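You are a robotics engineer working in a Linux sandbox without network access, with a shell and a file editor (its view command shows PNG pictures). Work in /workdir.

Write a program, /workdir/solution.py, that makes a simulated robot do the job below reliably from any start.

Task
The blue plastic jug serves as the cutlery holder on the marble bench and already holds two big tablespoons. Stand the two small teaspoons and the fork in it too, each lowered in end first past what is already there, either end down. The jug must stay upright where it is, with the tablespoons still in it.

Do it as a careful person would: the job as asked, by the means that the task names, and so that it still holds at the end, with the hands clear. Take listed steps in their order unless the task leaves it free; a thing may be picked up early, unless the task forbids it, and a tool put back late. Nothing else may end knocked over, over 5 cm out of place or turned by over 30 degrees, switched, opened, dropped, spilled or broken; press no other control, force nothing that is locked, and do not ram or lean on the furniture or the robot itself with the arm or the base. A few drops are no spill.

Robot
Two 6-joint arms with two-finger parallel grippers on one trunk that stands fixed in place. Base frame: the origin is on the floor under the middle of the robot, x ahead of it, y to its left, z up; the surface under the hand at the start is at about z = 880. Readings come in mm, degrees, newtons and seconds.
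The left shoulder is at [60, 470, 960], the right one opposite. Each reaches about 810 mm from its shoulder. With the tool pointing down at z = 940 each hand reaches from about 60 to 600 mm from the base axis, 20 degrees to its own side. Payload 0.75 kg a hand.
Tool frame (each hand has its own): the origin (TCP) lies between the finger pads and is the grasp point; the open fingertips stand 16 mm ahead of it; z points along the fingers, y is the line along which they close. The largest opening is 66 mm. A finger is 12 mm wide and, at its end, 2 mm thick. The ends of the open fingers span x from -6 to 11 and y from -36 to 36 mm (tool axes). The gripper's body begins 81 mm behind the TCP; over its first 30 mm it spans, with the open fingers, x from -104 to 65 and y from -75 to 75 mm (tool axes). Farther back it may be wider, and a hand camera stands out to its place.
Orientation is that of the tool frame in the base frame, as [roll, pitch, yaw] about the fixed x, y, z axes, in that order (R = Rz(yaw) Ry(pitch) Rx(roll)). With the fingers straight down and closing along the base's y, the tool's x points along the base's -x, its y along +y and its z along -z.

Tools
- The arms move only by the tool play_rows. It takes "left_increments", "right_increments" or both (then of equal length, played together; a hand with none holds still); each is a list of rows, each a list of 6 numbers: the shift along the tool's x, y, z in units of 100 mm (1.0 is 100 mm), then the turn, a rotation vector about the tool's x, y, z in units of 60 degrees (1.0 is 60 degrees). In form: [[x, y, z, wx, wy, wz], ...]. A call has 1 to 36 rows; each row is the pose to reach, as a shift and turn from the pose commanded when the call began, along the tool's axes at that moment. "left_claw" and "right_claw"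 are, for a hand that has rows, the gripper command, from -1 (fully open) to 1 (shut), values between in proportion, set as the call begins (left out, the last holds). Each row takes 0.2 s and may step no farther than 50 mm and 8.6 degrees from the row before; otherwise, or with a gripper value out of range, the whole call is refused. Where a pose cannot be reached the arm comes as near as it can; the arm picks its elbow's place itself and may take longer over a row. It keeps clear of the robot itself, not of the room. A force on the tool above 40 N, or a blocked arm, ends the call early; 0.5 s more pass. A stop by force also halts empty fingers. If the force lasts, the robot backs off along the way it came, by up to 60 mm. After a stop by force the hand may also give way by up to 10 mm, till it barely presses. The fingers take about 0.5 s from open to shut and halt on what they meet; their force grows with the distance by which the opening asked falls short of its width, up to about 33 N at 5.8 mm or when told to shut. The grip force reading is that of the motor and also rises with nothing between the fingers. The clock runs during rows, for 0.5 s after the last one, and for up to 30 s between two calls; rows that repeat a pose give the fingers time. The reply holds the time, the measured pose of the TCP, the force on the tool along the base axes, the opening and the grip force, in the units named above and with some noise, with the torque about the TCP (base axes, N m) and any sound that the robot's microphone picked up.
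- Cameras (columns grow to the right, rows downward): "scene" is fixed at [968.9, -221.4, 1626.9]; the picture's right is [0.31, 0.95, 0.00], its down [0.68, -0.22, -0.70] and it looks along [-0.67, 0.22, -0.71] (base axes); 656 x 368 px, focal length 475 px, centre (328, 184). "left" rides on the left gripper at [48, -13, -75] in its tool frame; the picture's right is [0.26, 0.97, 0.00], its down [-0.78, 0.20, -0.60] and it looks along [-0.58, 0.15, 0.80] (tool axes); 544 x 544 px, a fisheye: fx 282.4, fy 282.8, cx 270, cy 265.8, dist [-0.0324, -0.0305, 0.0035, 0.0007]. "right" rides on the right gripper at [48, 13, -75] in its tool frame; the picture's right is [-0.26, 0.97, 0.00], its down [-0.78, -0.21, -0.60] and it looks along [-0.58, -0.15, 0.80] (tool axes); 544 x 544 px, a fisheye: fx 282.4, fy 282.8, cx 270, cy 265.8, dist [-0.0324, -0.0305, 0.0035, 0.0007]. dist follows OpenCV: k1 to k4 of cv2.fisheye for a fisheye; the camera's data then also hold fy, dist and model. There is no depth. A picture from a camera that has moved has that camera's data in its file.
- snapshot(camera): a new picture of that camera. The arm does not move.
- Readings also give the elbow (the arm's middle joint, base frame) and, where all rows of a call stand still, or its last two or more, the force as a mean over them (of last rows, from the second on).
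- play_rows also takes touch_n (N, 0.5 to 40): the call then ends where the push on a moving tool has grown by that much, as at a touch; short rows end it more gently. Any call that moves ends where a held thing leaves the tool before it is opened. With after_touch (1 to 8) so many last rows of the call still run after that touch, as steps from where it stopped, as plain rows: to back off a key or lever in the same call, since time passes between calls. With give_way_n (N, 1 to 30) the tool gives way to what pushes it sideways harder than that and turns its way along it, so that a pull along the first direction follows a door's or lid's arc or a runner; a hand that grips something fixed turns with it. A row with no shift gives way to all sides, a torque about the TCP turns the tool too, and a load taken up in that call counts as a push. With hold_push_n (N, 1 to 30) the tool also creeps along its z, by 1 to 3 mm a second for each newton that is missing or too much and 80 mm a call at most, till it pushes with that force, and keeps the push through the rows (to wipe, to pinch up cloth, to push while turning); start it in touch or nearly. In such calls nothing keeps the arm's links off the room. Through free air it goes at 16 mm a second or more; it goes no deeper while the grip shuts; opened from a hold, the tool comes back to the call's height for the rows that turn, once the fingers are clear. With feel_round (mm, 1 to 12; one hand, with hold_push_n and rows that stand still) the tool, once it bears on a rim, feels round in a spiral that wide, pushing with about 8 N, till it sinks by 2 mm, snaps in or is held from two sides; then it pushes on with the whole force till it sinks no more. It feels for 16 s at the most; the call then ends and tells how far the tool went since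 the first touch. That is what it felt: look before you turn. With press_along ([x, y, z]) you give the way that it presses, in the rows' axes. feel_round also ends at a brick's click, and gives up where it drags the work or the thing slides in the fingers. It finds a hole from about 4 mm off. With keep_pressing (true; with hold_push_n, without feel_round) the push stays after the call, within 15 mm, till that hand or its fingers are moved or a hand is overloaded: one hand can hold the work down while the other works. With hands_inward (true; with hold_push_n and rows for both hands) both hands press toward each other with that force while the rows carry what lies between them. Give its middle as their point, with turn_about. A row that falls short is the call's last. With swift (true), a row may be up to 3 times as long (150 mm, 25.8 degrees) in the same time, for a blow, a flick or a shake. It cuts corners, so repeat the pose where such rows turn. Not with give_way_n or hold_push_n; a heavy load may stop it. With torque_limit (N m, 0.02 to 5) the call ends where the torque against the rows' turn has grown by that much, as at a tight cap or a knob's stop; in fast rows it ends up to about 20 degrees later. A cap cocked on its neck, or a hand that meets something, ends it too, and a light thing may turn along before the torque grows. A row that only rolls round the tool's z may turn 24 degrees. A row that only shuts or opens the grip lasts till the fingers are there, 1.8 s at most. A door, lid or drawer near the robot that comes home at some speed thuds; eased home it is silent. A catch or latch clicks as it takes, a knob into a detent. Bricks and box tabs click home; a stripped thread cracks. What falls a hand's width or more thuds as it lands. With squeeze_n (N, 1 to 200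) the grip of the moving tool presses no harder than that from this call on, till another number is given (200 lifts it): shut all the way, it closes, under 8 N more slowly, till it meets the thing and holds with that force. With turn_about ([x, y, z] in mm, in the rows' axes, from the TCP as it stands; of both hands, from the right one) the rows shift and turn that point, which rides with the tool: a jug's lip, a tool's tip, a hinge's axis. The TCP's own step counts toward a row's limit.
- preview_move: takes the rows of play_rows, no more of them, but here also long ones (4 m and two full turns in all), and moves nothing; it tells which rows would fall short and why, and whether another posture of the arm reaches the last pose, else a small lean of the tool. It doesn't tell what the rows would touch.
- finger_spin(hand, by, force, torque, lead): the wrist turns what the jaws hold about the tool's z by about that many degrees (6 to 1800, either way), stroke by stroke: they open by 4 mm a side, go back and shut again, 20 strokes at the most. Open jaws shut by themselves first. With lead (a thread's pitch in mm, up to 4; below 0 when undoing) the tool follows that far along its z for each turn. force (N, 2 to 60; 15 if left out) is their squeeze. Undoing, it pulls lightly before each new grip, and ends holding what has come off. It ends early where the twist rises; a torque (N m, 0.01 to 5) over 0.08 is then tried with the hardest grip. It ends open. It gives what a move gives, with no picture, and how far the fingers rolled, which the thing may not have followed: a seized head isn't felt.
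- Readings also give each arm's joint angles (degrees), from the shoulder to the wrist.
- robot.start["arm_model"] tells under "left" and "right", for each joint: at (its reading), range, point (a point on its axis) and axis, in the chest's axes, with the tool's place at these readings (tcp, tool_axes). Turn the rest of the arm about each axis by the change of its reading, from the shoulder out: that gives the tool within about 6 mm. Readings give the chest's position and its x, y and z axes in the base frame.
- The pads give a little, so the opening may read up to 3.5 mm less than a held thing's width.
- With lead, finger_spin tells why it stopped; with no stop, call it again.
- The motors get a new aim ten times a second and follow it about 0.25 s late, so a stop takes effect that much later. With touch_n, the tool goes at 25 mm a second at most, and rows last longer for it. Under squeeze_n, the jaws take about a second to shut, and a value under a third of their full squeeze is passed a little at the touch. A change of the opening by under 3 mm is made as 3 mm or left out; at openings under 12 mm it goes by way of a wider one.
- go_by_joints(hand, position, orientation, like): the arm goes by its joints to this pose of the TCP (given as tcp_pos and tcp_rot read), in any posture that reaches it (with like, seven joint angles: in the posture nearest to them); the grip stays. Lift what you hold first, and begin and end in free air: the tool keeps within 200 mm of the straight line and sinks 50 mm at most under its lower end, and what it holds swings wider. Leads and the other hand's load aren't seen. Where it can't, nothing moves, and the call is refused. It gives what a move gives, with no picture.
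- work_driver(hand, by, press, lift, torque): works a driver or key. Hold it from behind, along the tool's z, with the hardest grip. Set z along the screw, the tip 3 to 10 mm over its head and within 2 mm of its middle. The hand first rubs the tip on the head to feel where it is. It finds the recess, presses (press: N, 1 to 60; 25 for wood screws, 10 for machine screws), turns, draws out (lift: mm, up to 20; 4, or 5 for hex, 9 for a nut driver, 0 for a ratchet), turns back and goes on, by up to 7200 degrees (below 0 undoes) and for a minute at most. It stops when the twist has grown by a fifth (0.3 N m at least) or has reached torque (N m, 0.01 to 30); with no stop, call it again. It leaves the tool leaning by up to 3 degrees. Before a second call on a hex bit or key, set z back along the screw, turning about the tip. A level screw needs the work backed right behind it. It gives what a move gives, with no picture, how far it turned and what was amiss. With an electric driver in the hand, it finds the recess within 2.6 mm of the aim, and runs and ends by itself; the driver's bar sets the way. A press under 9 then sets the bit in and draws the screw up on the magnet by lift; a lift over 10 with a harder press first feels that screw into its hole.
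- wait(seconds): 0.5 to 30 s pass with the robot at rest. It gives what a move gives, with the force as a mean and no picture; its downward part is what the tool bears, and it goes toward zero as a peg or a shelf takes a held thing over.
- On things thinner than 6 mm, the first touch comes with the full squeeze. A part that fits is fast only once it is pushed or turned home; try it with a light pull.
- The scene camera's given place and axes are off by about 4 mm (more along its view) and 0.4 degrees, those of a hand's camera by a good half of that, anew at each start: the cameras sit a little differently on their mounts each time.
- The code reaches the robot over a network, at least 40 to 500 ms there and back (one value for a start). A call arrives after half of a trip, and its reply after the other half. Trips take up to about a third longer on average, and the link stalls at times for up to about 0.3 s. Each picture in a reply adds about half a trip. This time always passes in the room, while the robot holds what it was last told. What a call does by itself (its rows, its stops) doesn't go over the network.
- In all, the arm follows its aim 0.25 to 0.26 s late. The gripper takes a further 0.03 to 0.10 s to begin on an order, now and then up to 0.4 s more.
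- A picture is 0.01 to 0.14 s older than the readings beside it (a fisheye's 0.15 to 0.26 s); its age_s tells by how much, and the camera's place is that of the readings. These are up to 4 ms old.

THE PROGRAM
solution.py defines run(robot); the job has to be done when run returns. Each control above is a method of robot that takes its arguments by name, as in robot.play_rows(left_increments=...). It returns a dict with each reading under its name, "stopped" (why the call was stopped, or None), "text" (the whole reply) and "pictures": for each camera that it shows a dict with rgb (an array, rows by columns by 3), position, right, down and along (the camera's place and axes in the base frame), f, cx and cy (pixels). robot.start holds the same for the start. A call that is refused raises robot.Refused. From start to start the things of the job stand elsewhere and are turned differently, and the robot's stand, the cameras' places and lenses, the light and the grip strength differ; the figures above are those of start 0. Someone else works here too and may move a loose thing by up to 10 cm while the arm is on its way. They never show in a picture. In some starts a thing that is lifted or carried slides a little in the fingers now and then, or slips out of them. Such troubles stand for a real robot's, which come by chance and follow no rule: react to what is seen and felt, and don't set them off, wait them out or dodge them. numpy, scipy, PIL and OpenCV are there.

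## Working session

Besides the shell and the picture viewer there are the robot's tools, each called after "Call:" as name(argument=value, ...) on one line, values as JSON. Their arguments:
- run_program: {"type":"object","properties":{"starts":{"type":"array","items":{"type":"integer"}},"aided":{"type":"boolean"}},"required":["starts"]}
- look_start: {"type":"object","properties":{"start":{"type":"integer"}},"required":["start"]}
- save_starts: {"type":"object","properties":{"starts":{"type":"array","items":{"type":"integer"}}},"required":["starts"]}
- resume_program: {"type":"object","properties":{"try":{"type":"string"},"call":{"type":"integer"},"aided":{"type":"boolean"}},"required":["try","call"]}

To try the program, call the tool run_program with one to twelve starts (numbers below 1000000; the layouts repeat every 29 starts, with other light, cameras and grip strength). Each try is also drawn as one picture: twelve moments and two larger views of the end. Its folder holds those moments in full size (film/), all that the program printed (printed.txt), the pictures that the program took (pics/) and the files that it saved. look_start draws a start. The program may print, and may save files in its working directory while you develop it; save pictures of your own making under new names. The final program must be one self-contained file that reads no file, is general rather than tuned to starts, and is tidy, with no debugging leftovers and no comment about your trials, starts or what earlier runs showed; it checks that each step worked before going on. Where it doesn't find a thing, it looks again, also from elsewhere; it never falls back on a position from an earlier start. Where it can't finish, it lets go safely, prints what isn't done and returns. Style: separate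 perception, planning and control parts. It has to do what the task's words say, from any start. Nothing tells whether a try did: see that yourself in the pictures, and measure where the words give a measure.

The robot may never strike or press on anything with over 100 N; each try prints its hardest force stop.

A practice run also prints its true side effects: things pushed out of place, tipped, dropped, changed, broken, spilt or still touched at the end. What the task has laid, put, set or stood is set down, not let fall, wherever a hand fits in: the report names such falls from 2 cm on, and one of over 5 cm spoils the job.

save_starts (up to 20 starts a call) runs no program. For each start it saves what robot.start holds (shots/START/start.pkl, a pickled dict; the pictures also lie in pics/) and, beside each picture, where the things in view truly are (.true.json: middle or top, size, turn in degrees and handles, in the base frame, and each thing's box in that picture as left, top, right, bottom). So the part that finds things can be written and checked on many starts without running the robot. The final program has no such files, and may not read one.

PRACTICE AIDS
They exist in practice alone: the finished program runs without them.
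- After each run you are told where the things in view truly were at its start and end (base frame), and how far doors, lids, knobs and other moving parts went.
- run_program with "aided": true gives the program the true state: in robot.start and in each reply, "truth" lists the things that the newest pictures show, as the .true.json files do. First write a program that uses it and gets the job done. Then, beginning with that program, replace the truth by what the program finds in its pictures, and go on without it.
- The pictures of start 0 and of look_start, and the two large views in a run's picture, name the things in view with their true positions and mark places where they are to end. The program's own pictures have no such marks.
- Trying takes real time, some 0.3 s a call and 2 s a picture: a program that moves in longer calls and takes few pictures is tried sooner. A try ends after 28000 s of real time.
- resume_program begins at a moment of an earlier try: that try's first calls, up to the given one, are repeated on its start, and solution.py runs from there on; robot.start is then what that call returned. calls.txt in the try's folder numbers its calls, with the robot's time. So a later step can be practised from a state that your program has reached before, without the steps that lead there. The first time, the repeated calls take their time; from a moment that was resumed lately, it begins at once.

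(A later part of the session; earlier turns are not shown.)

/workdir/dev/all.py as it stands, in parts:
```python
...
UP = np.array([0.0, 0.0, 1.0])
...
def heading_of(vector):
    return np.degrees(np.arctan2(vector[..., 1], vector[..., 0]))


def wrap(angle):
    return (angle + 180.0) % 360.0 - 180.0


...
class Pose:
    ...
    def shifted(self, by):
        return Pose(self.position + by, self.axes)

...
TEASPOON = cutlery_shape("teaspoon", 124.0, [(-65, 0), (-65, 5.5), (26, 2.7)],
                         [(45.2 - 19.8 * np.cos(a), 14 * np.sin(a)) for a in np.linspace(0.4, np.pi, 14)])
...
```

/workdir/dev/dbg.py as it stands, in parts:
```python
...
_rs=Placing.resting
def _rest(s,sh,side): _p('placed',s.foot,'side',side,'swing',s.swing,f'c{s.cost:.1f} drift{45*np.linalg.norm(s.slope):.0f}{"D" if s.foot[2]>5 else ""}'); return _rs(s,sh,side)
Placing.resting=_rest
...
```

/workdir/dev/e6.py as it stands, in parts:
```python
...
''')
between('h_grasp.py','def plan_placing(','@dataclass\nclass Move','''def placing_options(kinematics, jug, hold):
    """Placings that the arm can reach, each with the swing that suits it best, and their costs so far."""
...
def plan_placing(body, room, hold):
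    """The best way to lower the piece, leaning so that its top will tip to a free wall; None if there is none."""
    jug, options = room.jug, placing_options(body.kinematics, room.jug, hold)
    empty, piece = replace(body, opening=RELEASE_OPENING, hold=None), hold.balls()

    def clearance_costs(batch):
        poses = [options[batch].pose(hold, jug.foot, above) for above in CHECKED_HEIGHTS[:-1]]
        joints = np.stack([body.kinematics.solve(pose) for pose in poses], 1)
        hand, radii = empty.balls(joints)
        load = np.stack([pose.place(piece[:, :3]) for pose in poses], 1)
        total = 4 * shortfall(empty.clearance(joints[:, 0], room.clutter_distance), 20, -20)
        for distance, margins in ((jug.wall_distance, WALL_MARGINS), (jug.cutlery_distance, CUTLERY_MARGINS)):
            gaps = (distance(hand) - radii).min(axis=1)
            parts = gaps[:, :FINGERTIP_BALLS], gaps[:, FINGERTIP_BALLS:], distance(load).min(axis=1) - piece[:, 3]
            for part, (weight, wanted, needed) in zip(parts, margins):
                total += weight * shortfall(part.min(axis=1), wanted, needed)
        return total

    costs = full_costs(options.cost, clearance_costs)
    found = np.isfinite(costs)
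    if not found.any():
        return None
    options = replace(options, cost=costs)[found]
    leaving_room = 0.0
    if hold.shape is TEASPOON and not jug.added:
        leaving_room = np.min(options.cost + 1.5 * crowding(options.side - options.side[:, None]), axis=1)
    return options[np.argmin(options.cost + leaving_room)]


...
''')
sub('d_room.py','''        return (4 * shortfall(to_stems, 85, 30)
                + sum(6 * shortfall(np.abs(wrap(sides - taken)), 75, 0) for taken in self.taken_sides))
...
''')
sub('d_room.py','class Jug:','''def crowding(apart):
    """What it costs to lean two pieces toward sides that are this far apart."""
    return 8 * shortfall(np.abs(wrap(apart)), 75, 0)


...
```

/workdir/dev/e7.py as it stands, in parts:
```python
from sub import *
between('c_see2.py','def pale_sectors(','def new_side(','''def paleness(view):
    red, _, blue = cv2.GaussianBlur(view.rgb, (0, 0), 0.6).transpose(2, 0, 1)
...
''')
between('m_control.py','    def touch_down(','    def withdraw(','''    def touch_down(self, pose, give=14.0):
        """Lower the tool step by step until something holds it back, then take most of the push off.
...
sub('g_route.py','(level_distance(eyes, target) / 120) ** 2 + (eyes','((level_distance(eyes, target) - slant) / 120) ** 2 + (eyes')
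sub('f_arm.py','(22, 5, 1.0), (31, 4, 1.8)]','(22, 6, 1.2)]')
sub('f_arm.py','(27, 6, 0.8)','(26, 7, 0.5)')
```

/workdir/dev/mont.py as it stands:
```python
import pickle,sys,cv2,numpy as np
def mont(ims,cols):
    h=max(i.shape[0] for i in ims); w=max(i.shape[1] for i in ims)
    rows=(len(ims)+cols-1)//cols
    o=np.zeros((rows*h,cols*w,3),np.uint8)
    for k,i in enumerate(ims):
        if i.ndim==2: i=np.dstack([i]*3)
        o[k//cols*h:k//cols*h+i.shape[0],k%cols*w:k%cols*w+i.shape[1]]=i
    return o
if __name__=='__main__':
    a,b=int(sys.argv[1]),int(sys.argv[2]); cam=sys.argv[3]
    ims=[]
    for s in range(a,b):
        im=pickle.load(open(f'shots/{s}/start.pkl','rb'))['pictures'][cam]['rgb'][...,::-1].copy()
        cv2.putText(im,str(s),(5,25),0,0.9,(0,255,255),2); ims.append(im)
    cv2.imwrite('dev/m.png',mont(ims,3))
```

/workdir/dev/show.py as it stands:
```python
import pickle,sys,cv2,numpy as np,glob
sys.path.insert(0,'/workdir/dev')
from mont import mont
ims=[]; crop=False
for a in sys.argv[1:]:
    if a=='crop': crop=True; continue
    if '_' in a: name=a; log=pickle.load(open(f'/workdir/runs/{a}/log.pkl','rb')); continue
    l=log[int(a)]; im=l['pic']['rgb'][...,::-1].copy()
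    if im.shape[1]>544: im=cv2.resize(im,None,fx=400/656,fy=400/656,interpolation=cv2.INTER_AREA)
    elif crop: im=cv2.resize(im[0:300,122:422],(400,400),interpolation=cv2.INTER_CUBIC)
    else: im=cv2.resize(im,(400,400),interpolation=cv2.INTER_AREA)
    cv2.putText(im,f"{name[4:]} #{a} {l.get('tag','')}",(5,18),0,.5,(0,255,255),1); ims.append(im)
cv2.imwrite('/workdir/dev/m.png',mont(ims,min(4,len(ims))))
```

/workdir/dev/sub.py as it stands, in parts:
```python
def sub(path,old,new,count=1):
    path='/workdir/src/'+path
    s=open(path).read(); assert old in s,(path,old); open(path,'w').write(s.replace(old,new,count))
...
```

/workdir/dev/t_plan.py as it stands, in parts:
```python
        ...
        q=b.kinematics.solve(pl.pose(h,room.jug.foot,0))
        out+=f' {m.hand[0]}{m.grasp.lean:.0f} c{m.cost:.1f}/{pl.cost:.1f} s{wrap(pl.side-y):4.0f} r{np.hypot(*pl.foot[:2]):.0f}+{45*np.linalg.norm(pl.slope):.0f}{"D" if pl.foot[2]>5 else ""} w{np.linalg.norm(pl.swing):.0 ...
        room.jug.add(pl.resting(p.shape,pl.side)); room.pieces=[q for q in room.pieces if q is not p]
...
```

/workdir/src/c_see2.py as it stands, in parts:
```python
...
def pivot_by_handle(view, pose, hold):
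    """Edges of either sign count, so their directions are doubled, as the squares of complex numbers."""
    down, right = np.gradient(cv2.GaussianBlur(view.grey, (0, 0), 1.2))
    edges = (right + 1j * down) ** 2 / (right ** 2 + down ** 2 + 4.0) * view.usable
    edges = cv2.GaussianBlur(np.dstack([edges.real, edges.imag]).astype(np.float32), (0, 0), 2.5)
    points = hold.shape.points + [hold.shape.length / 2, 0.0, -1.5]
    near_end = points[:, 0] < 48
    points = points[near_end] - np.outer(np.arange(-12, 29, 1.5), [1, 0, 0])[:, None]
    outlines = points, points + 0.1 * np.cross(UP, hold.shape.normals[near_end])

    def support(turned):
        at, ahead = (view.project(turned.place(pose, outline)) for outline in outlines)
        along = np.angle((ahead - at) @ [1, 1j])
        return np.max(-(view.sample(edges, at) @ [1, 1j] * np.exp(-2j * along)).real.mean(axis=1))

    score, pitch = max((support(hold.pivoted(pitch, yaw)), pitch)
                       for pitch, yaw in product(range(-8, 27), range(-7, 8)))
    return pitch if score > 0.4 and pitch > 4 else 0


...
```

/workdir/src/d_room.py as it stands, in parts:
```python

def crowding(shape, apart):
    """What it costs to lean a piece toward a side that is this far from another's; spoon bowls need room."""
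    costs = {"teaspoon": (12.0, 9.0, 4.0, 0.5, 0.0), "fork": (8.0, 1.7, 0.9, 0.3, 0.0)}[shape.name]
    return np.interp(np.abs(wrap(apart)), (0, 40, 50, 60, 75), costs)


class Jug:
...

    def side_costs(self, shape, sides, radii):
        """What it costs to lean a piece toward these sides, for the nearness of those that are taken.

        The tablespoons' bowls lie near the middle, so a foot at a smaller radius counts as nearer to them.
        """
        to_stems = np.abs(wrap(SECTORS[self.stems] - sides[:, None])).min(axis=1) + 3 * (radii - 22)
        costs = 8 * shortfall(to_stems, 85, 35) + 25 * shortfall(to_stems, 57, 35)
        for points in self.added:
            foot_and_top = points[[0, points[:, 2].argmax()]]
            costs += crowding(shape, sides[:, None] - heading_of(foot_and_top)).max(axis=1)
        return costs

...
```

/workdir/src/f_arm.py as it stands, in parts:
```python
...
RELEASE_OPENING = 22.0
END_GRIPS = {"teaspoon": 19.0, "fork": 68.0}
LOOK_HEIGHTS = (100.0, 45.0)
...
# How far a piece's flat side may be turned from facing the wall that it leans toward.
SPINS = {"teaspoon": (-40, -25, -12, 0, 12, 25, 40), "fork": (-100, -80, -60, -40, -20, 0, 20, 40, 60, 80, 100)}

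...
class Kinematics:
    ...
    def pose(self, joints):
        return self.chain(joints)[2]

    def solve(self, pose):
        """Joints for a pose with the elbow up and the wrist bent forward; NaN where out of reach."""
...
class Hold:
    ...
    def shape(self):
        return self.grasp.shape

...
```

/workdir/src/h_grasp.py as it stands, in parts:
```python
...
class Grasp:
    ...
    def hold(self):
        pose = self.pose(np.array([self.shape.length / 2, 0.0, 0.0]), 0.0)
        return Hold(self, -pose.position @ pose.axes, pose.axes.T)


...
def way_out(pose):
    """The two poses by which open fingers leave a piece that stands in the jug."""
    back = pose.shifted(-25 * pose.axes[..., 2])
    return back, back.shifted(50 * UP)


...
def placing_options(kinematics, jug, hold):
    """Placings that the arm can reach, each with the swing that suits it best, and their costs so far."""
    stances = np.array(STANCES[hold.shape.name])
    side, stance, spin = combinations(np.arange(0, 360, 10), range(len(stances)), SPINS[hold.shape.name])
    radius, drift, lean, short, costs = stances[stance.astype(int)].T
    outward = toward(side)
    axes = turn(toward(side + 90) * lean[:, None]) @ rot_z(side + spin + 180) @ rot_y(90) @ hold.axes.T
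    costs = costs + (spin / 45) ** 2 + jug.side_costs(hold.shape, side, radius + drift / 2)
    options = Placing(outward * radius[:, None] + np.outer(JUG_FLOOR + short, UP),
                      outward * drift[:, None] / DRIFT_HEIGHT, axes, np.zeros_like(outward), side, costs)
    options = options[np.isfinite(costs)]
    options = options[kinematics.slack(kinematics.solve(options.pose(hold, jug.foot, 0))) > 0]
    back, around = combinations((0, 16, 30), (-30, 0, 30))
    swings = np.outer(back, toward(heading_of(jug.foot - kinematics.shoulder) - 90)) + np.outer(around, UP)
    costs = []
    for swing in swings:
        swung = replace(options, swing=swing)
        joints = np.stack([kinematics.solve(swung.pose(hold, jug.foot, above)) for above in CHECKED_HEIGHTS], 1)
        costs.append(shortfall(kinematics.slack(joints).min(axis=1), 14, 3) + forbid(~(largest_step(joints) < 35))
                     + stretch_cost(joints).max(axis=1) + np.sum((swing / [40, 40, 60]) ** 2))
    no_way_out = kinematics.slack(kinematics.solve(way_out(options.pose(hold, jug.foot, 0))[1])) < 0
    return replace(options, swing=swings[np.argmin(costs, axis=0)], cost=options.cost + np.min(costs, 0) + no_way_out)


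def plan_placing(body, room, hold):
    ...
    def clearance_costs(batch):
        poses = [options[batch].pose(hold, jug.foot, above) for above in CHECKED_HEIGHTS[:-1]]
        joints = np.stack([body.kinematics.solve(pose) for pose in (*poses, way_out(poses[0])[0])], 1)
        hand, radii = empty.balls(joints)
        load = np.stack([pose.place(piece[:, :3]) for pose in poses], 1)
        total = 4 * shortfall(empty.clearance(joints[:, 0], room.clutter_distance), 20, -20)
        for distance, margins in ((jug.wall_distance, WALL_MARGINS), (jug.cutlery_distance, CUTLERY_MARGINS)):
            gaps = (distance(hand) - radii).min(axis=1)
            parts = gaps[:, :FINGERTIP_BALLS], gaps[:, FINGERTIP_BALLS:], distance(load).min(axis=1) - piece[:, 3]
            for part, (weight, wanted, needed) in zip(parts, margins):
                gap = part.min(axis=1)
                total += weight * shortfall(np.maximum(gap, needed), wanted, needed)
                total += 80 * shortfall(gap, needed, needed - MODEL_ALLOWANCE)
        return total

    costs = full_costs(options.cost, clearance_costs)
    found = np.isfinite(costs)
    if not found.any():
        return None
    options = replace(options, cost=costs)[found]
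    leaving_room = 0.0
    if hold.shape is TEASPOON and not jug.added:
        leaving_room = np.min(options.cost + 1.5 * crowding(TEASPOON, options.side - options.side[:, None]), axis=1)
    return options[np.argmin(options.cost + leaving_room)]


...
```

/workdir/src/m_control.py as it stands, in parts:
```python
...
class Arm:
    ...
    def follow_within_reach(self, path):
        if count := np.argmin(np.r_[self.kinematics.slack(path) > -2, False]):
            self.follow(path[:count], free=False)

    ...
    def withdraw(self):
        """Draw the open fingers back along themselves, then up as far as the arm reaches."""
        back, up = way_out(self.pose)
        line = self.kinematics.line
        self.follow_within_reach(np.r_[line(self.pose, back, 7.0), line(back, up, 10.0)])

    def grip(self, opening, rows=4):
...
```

View /workdir/dev/m.png

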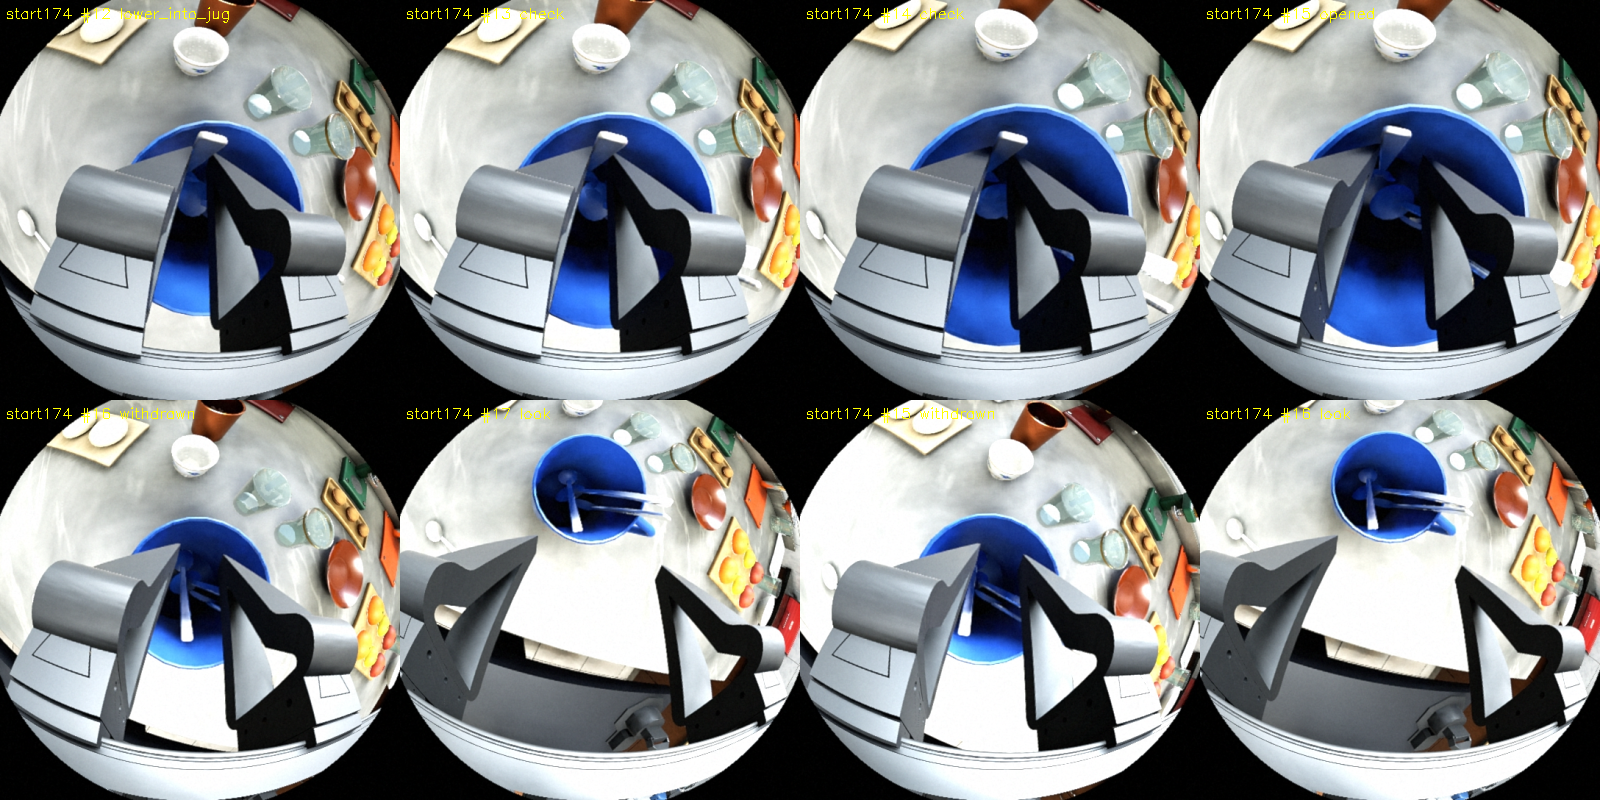

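```bash
cd /workdir; cp -r src /tmp/src_042; cat > /tmp/e.py <<'EOF'
import sys; sys.path.insert(0,'/workdir/dev')
from sub import sub
sub('h_grasp.py','''    """The two poses by which open fingers leave a piece that stands in the jug."""
    back = pose.shifted(-25 * pose.axes[..., 2])
    return back, back.shifted(50 * UP)
''','''    """Where open fingers go to leave a piece in the jug: up, since going back would drag its handle along."""
    return pose.shifted(60 * UP - 12 * pose.axes[..., 2])
''')
sub('h_grasp.py','''way_out(options.pose(hold, jug.foot, 0))[1])) < 0''','''way_out(options.pose(hold, jug.foot, 0)))) < 0''')
sub('h_grasp.py','''        joints = np.stack([body.kinematics.solve(pose) for pose in (*poses, way_out(poses[0])[0])], 1)
''','''        joints = np.stack([body.kinematics.solve(pose) for pose in (*poses, way_out(poses[0]))], 1)
''')
sub('m_control.py','''        """Draw the open fingers back along themselves, then up as far as the arm reaches."""
        back, up = way_out(self.pose)
        line = self.kinematics.line
        self.follow_within_reach(np.r_[line(self.pose, back, 7.0), line(back, up, 10.0)])
''','''        self.follow_within_reach(self.kinematics.line(self.pose, way_out(self.pose), 7.0))
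''')
sub('d_room.py','''def crowding(shape, apart):
    """What it costs to lean a piece toward a side that is this far from another's; spoon bowls need room."""
    costs = {"teaspoon": (12.0, 9.0, 4.0, 0.5, 0.0), "fork": (8.0, 1.7, 0.9, 0.3, 0.0)}[shape.name]
    return np.interp(np.abs(wrap(apart)), (0, 40, 50, 60, 75), costs)
''','''def crowding(apart):
    """What it costs to lean a piece toward a side that is this far from a teaspoon's, whose bowl needs room."""
    return np.interp(np.abs(wrap(apart)), (0, 40, 50, 60, 80), (12.0, 9.0, 4.0, 1.0, 0.0))
''')
sub('d_room.py','def side_costs(self, shape, sides, radii):','def side_costs(self, sides, radii):')
sub('d_room.py','crowding(shape, sides[:, None]','crowding(sides[:, None]')
sub('h_grasp.py','jug.side_costs(hold.shape, side,','jug.side_costs(side,')
sub('h_grasp.py','crowding(TEASPOON, options.side','crowding(options.side')
sub('f_arm.py','"fork": (-100, -80, -60, -40, -20, 0, 20, 40, 60, 80, 100)}','"fork": (-80, -60, -40, -20, 0, 20, 40, 60, 80)}')
sub('c_see2.py','near_end = points[:, 0] < 48','near_end = points[:, 0] < hold.grasp.from_end - 18')
EOF
python3 /tmp/e.py; cd dev; sed -i 's/^if __name__==.__main__.:/if os.environ.get("G"): S.END_GRIPS.update(eval(os.environ["G"]))\n&/' t_plan.py; sed -i 's/l{np.degrees(np.arccos(abs((pl.axes@h.axes)\[2,0\]))):.0f}/sp{wrap(heading_of((pl.axes@h.axes)[:,1])-pl.side-270):.0f}/' t_plan.py
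(G='{"fork":50.}' python3 t_plan.py 0 29 > o1.txt &  G='{"fork":68.}' python3 t_plan.py 0 29 > o2.txt; wait); paste -d'\n' <(cat o1.txt) <(sed 's/.*| f/                                                                             68| f/' o2.txt) | sed 's/ w[0-9]*//g; s/^ *68/      68/'
```

```text
 0 e287 | t l37 c9.1/9.1 s  98 r21+4 sp0 g2 E49 | t l48 c18.3/18.3 s 158 r21+6D sp-40 g1 E41 | f R(r11.7) l43 c7.8/7.8 s -82 r26+0 sp60 g5 E44 2s
      68| f R(r19.4) l48 c15.4/15.4 s -52 r26+0 sp40 g2 E43 2s
 1 e356 | t l48 c9.4/9.3 s 177 r21+6D sp-25 g5 E39 | t R(l8.9) l48 c5.5/5.5 s 107 r21+8 sp0 g5 E51 | f l48 c7.8/7.8 s-123 r26+0 sp-80 g4 E58 2s
      68| f l48 c18.3/17.9 s  87 r26+0 sp0 g6 E47 2s
 2 e269 | t R(l10.2) l48 c7.0/7.0 s -90 r21+8 sp0 g-1 E45 | t R(l11.5) l48 c7.5/7.5 s-160 r21+6D sp25 g5 E60 | f R(r6.7) l48 c3.1/3.1 s 130 r26+0 sp40 g9 E62 5s
      68| f R(r11.1) l48 c7.4/7.3 s 140 r26+0 sp20 g-3 E52 5s
 3 e293 | t R(l11.2) l48 c6.7/6.7 s-164 r21+6D sp25 g5 E52 | t l48 c5.2/5.2 s -84 r21+8 sp0 g3 E71 | f r37 c4.9/4.9 s 116 r26+0 sp-40 g7 E45 3s
      68| f l48 c8.4/8.4 s  86 r26+0 sp-20 g5 E52 3s
 4 e242 | t l48 c8.5/8.0 s-178 r21+6D sp-25 g5 E43 | t R(l10.4) l48 c5.4/5.4 s 112 r21+8 sp0 g2 E65 | f r48 c2.7/2.7 s -98 r26+0 sp-40 g9 E49 4s
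      68| f r48 c6.5/6.5 s-118 r22+0 sp-20 g-0 E41 5s
 5 e248 | t l48 c5.2/5.2 s 105 r21+8 sp0 g5 E66 | t l48 c4.8/4.8 s -75 r21+8 sp0 g6 E75 | f R(r4.2) l48 c0.9/0.9 s-155 r26+0 sp20 g12 E69 3s
      68| f R(r5.5) l48 c1.9/1.8 s-155 r22+0 sp20 g7 E72 3s
 6 e290 | t l48 c7.3/6.9 s-161 r21+6D sp25 g5 E62 | t R(l8.9) l48 c4.6/4.6 s -81 r21+8 sp0 g4 E57 | f r37 c4.4/4.4 s 119 r26+0 sp-40 g7 E49 3s
      68| f r37 c9.8/9.8 s 109 r26+0 sp-20 g1 E39 3s
 7 e350 | t R(l9.1) l48 c5.8/5.8 s 117 r21+4 sp-12 g6 E56 | t R(l12.2) l48 c8.9/8.9 s -73 r19+5 sp12 g6 E47 | f R(r5.9) r37 c1.6/1.6 s-163 r26+0 sp-40 g7 E52 5s
      68| f R(r11.4) r48 c7.1/7.1 s-163 r22+0 sp-40 g8 E37 5s
 8 e296 | t R(l10.4) l48 c6.0/6.0 s-151 r18+0 sp12 g1 E59 | t l48 c5.4/5.4 s -81 r21+8 sp0 g4 E52 | f R(r9.5) r48 c6.3/6.3 s 109 r26+0 sp-60 g6 E49 4s
      68| f R(r15.3) r48 c12.2/12.2 s  89 r22+0 sp-40 g8 E41 4s
 9 e350 | t l48 c8.2/6.1 s 177 r21+0 sp-12 g-0 E53 | t R(l9.9) l48 c5.5/5.5 s  97 r21+8 sp0 g8 E73 | f l37 c8.2/3.5 s-103 r26+0 sp-40 g5 E68 3s
      68| f R(l17.1) l48 c5.5/5.5 s-123 r22+0 sp-20 g-0 E58 4s
10 e269 | t l48 c6.4/6.4 s 174 r21+0 sp-12 g1 E45 | t R(l9.9) l48 c5.9/5.9 s 104 r21+8 sp0 g5 E50 | f r37 c5.1/5.0 s-106 r26+0 sp-40 g4 E40 3s
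      68| f r37 c9.9/9.8 s-106 r26+0 sp0 g-2 E32 3s
11 e296 | t R(l11.8) l48 c7.8/7.8 s 178 r21+6D sp-25 g5 E47 | t R(l9.1) l48 c5.7/5.7 s 108 r21+8 sp0 g4 E64 | f R(r12.4) l48 c7.4/7.4 s-122 r26+0 sp-80 g4 E54 4s
      68| f R(r20.7) l48 c15.1/15.0 s -52 r26+0 sp40 g2 E46 4s
12 e341 | t l48 c6.0/6.0 s  98 r21+8 sp0 g8 E49 | t l48 c5.7/5.7 s -82 r21+8 sp0 g4 E43 | f r37 c3.6/3.6 s 178 r26+0 sp-40 g7 E39 2s
      68| f r37 c10.2/10.2 s 168 r22+0 sp-40 g-0 E49 2s
13 e293 | t l48 c6.0/5.2 s 105 r21+4 sp0 g4 E65 | t l48 c8.4/8.4 s 175 r21+6D sp-25 g5 E48 | f R(r10.0) l48 c6.0/6.0 s -85 r26+0 sp60 g6 E58 3s
      68| f R(r15.0) l48 c10.6/10.6 s -75 r22+0 sp40 g8 E42 3s
14 e257 | t r48 c11.0/7.8 s-171 r21+6D sp25 g2 E56 | t R(l11.3) r48 c7.0/7.0 s -91 r21+8 sp0 g-1 E41 | f R(r7.2) r43 c3.9/3.9 s 129 r26+0 sp40 g8 E51 5s
      68| f R(r12.2) r48 c8.9/8.9 s 129 r22+0 sp40 g0 E49 5s
15 e308 | t l48 c13.8/13.8 s  84 r21+6D sp-25 g8 E47 | t l37 c11.5/10.3 s -76 r21+4 sp0 g2 E42 | f R(r4.6) r37 c1.4/1.4 s 164 r26+0 sp-20 g11 E48 4s
      68| f R(r6.8) r43 c3.6/3.6 s 164 r22+0 sp-20 g6 E43 4s
16 e266 | t l48 c7.5/6.9 s-163 r21+6D sp25 g5 E54 | t R(l9.2) l48 c4.8/4.8 s -83 r21+8 sp0 g4 E71 | f r37 c2.2/2.2 s 107 r26+0 sp0 g12 E63 3s
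      68| f r37 c2.8/2.7 s 107 r26+0 sp0 g8 E67 3s
17 e251 | t l48 c6.1/5.8 s 174 r21+0 sp-12 g1 E50 | t l48 c5.8/5.8 s 104 r21+8 sp0 g5 E60 | f r37 c2.4/1.9 s-106 r26+0 sp20 g11 E54 3s
      68| f r37 c3.3/2.7 s -86 r26+0 sp0 g7 E63 3s
18 e284 | t R(l11.0) l48 c5.4/5.4 s -84 r21+8 sp0 g4 E52 | t l48 c4.8/4.8 s 156 r21+0 sp0 g-1 E67 | f r37 c6.6/6.6 s-144 r26+0 sp60 g4 E48 5s
      68| f R(r9.5) l43 c4.8/4.5 s-144 r22+0 sp20 g6 E67 6s
19 e356 | t R(l10.3) l48 c6.8/6.8 s-173 r21+6D sp-25 g5 E54 | t R(l8.5) l48 c5.2/5.2 s 107 r21+8 sp0 g4 E49 | f R(r12.6) l48 c7.9/7.9 s -83 r26+0 sp60 g6 E45 5s
      68| f R(r20.9) l48 c13.9/12.6 s -63 r22+0 sp40 g8 E40 5s
21 e248 | t R(l8.5) l48 c5.0/5.0 s -77 r21+8 sp0 g6 E57 | t l48 c7.3/6.6 s 153 r21+0 sp0 g-0 E39 | f r37 c5.3/5.3 s-137 r26+0 sp40 g7 E39 4s
      68| f r48 c10.2/10.2 s-127 r22+0 sp40 g8 E45 5s
22 e302 | t l48 c6.7/6.7 s-168 r21+6D sp-25 g5 E50 | t R(l8.6) l48 c5.4/5.4 s 102 r21+8 sp0 g5 E73 | f R(r7.8) r37 c4.6/4.6 s-108 r26+0 sp-40 g4 E49 4s
      68| f R(r14.0) r43 c10.9/10.9 s-108 r22+0 sp-40 g0 E45 4s
23 e344 | t R(l12.0) l48 c8.7/8.7 s 153 r21+4 sp0 g-4 E36 | t R(l13.0) l48 c9.1/9.1 s-127 r21+4 sp0 g-4 E36 | f R(r11.2) r37 c6.4/6.4 s -77 r26+0 sp0 g14 E53 5s
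      68| f R(r11.5) r37 c6.7/6.7 s -77 r26+0 sp0 g8 E57 6s
24 e278 | t l48 c5.4/5.4 s -84 r21+8 sp0 g3 E53 | t l48 c5.9/5.9 s 156 r21+0 sp0 g0 E41 | f R(r6.3) l48 c2.9/2.9 s-144 r26+0 sp-20 g11 E54 3s
      68| f R(r7.5) l48 c4.1/4.1 s-144 r22+0 sp20 g7 E63 3s
25 e242 | t l48 c8.0/8.0 s-165 r21+6D sp-25 g6 E40 | t R(l12.8) l43 c7.5/7.5 s 115 r21+4 sp0 g-1 E45 | f R(r10.1) r37 c7.0/7.0 s -95 r26+0 sp-40 g-1 E41 4s
      68| f R(r12.4) r37 c9.2/9.2 s -95 r22+0 sp0 g2 E36 4s
26 e272 | t l48 c5.3/5.3 s 109 r21+8 sp0 g3 E68 | t l48 c4.6/4.6 s -81 r21+8 sp0 g5 E78 | f R(r5.1) l48 c1.6/1.6 s-171 r26+0 sp-40 g9 E73 2s
      68| f R(r5.8) l48 c2.3/2.2 s 179 r22+0 sp-20 g7 E69 3s
27 e296 | t R(l10.3) l48 c6.8/6.8 s-166 r21+6D sp25 g5 E55 | t R(l9.2) l48 c5.3/5.3 s -86 r21+8 sp0 g3 E73 | f R(r6.1) r37 c2.2/2.2 s 104 r26+0 sp0 g13 E49 6s
      68| f R(r6.3) r37 c2.5/2.5 s 104 r26+0 sp0 g8 E54 6s
28 e251 | t l48 c5.3/5.3 s 106 r21+8 sp0 g5 E58 | t R(l12.1) l48 c8.9/8.9 s -74 r19+5 sp12 g6 E46 | f r37 c1.4/1.2 s-174 r26+0 sp-20 g9 E55 4s
      68| f r43 c2.0/2.0 s-174 r22+0 sp-20 g7 E48 4s
```

```bash
cd /workdir; cat > /tmp/e.py <<'EOF'
import sys; sys.path.insert(0,'/workdir/dev')
from sub import sub
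sub('d_room.py','(0, 40, 50, 60, 80), (12.0, 9.0, 4.0, 1.0, 0.0))','(0, 40, 50, 60, 75), (12.0, 9.0, 4.0, 0.5, 0.0))')
sub('f_arm.py','"fork": 68.0}','"fork": 50.0}')
sub('dbg.py'.replace('dbg.py','../dev/dbg.py'),'''c{s.cost:.1f} drift''','''sp{wrap(heading_of(s.axes[:,1])-s.side-90):.0f} c{s.cost:.1f} drift''')
EOF
python3 /tmp/e.py; dev/build.sh dev/dbg.py
```

```text
1909 solution.py
```

Call:
run_program(starts=[174], aided=true)

```text
start 174: the program ran to its end; ended at 382 s after 255 calls; force stops 0; side effects: none; picture: runs/043_start174/film.png
truly, at the start (base frame, mm): teaspoon middle [385.0, 223.0, 883.0], turned -17.0 degrees; teaspoon middle [501.0, 239.0, 883.0], turned -164.0 degrees; fork middle [479.0, -293.0, 884.0], turned -13.0 degrees; measuring jug middle [530.0, 74.0, 945.0], turned -88.0 degrees; tablespoon middle [533.0, 58.0, 971.0], turned -98.0 degrees; tablespoon middle [542.0, 72.0, 964.0], turned -167.0 degrees; coffee cup middle [680.0, 180.0, 906.0], turned 90.0 degrees; arak glass middle [680.0, 80.0, 921.0], turned 90.0 degrees; dough ball middle [670.0, 325.0, 909.0], turned 90.0 degrees; tea glass middle [680.0, 0.0, 924.0], turned 90.0 degrees
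truly, at the end (base frame, mm): teaspoon middle [564.0, 86.0, 945.0], turned 73.0 degrees; fork middle [553.0, 131.0, 978.0], turned 124.0 degrees; pomegranate half middle [623.0, -515.0, 916.0], turned 90.0 degrees; lemon half middle [623.0, -420.0, 911.0], turned 90.0 degrees
truly, parts that move: dough press ram slides from 0 (shut) to 86 (open) mm: -0 at the start, -0 to -0 on the way, -0 at the end
A teaspoon stands in the jug.
A teaspoon stands in the jug.
A fork was let go in the jug but does not show; looking for it round the jug.
All three are in the jug.
```

```bash
cd /workdir; python3 dev/t_lean.py 043; python3 dev/t_tb.py 043; grep -n "" runs/043_start174/trace.txt | tail -42 | cut -c1-200; grep -n "tabs" runs/043_start174/trace.txt | cut -c1-150
```

```text
043_start174 t r21+4 s40 p7 dt-3 z9 c(r33 s47) -> t(r37 s55 z945)
     t r21+8 s340 p3 dt-1 z0 c(r33 s342) -> t(r38 s338 z945) t(r37 s55 z945)
     f r26+0 s110 p0 dt-1 z5 c(r44 s101) -> t(r37 s340 z945) t(r37 s45 z945) f(r40 s53 z978)
043 174 L 0 r21 s 124 c10.1 m 0 | r21 s  64 c10.3 m 2 | r26 s-166 c 7.7 m 2 | tot 1
81:[  252] grip right 0.0 -> 7.4 F32.7 at [ 478.7 -307.7  895.8] [-3.1, -2.4, 7.7] q[ 23.  23.  91.  -4.  66. -53.] 
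82:[  254]    held #41 w 7.4 model [ 476.7 -290.5  921.6] true-model [-1.7 -3.5  1.4] dyaw-1 dtilt-3 [919.0, 927.0] jug [529.0, 99.0]
83:[  278] touch_down err [ 1.3  0.1 -1.8] from [ 1.1 -0.2 14.4]
84:[  278]   steps 1.8 1.9 1.7 2.4 2.4 0.3 2.8 2.0 0.9 0.1 -0.0 -0.1 | F 5 5 6 6 6 4 6 6 7 9 13 14 7
85:[  280] grip right 22.0 -> 21.5 F0.2 at [ 434.1 -121.8  894.2] [-5.8, -4.9, 7.5] q[ 43.  35.  70.  -0.  75. 118.] 
86:[  285] find_pieces #42 f(446,-142,-75)0.83 f(297,-224,-93)0.42 f(313,-204,-93)0.37 t(502,-116,12)0.30 (2.3s)
87:[  285] plan_move left c7.7 from50 lean48.0 spin0.0 roll0.0  
88:[  298] track_piece #43 0.63 [ 441.4 -143.1  882.4  282.3   -1.6   -0.2    0. ] 
89:[  300] track_piece mid #44 0.54 [ 437.6 -145.3  879.3  279.7   -1.1   -0.    -2.3] 
90:[  314] touch_down err [-1.4 -0.8  3.4] from [-2.3  0.4 15.7]
91:[  314]   steps 3.7 1.2 2.2 1.5 1.2 1.5 0.8 0.1 -0.0 0.1 | F 5 5 6 5 6 5 7 7 8 9 4
92:[  316] grip left 0.0 -> 8.2 F32.8 at [428.5 -95.5 896.9] [-5.4, 7.9, 3.0] q[ 52.  46.  62.  35.  34. -49.] 
93:[  318]    held #45 w 8.2 model [ 440.2 -148.8  910.6] true-model [-0.2  2.8  5.4] dyaw2 dtilt-1 [912.0, 920.0] jug []
94:[  323] fit_rim #46 (array([ 536. ,   97. , 1008.9]), array([ 0.2, -1.5, -1.1]), array([-0.9, -0.3,  0. ])) 
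95:[  327]    held #47 w 8.2 model [ 501.5  144.  1120.9] true-model [-0.5  2.   4.1] dyaw3 dtilt-1 [1033.0, 1217.0] jug []
96:[  327] find_pivot #48 0 
97:[  327]   rim #49 [ 537.4  101.2 1002.9] [-1.3 -1.4 -0. ] 8/21
98:[  329]   rim #50 [ 533.4   99.4 1004.9] [-2.4 -0.6 -0.1] 13/18
99:[  331]   rim #51 [530.6  96.1 995.6] [-2.1  0.9 -0.1] 22/38
100:[  333]   rim #52 [532.6  98.6 998.3] [-1.9 -0.4 -0.2] 33/55
101:[  353] touch_down err [3.7 3.5 8.3] from [ 1.4  3.1 28. ]
102:[  353]   steps -0.7 0.8 0.9 1.9 2.3 2.8 -0.1 0.3 3.4 0.9 0.6 0.2 2.5 2.1 0.2 1.4 0.2 0.1 -0.1 | F 5 3 6 5 6 4 5 5 5 5 5 4 6 5 5 5 7 9 8 2
103:[  354]    held #53 w 8.2 model [522.1 140.7 981.4] true-model [-1.1  1.3  4.6] dyaw3 dtilt-1 [889.0, 1082.0] jug [529.0, 99.0]
104:[  356] grip left 22.0 -> 22.0 F0.0 at [ 505.6  141.8 1031.8] [6.2, -7.7, -2.8] q[ 50.  27.  67. -42.  73. -88.] 
105:[  356] placed [-8.9 24.4  4. ] side 110.0 swing [ -9.8 -12.6   0. ] sp100 c7.7 drift0
106:[  356] set_sectors stems [264, 270, 276, 282, 288] handle [267.] 
107:[  356]    tabs opened #54 [('jug', [529, 99, 884]), ('tab', [541, 73, 965]), ('tab', [533, 59, 971])]
108:[  359]    tabs withdrawn #55 [('jug', [529, 99, 884]), ('tab', [541, 73, 965]), ('tab', [533, 59, 971])]
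109:[  364] fit_rim #56 (array([ 536.3,   99.8, 1000.8]), array([ 0.5,  1.4, -9.2]), array([ 0.7, -0.4,  0. ])) 
110:[  364] set_sectors stems [264, 270, 276, 282, 288] handle [267.] 
111:[  364]    in jug teaspoon r37 side340 z945 [883.0, 1007.0] tilt79
112:[  364]    in jug teaspoon r37 side45 z945 [884.0, 1007.0] tilt79
113:[  364]    in jug fork r40 side53 z978 [883.0, 1073.0] tilt76
114:[  364]    in jug tablespoon r40 side276 z971 [880.0, 1061.0] tilt93
115:[  364]    in jug tablespoon r29 side295 z965 [881.0, 1049.0] tilt113
116:[  364] new_side None 
117:[  364] PRINT A fork was let go in the jug but does not show; looking for 
118:[  365] find_pieces #57 t(707,288,-3)0.41 t(675,88,-84)0.31 t(654,34,48)0.30 f(520,0,114)0.28 (2.6s)
119:[  374] find_pieces #58 f(437,35,63)0.23 t(606,-19,-45)0.21 t(601,-51,111)0.20 f(614,-5,102)0.18 (2.6s)
120:[  382] find_pieces #59 t(531,-91,21)0.32 t(576,-344,-87)0.29 t(507,-123,15)0.28 f(292,-309,87)0.27 (4.9s)
121:[  382] PRINT All three are in the jug.
122:[  382] calls 255
27:[   84]    tabs opened #14 [('jug', [529, 99, 884]), ('tab', [542, 72, 965]), ('tab', [533, 58, 971])]
28:[   87]    tabs withdrawn #15 [('jug', [529, 99, 884]), ('tab', [542, 72, 965]), ('tab', [533, 58, 971])]
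65:[  206]    tabs opened #35 [('jug', [529, 99, 884]), ('tab', [540, 72, 965]), ('tab', [533, 58, 971])]
66:[  209]    tabs withdrawn #36 [('jug', [529, 99, 884]), ('tab', [540, 72, 965]), ('tab', [533, 58, 971])]
107:[  356]    tabs opened #54 [('jug', [529, 99, 884]), ('tab', [541, 73, 965]), ('tab', [533, 59, 971])]
108:[  359]    tabs withdrawn #55 [('jug', [529, 99, 884]), ('tab', [541, 73, 965]), ('tab', [533, 59, 971])]
```

```bash
cd /workdir; python3 dev/show.py 043_start174 37 48 52 53 54 55 56 15
```

```text
(no output)
```

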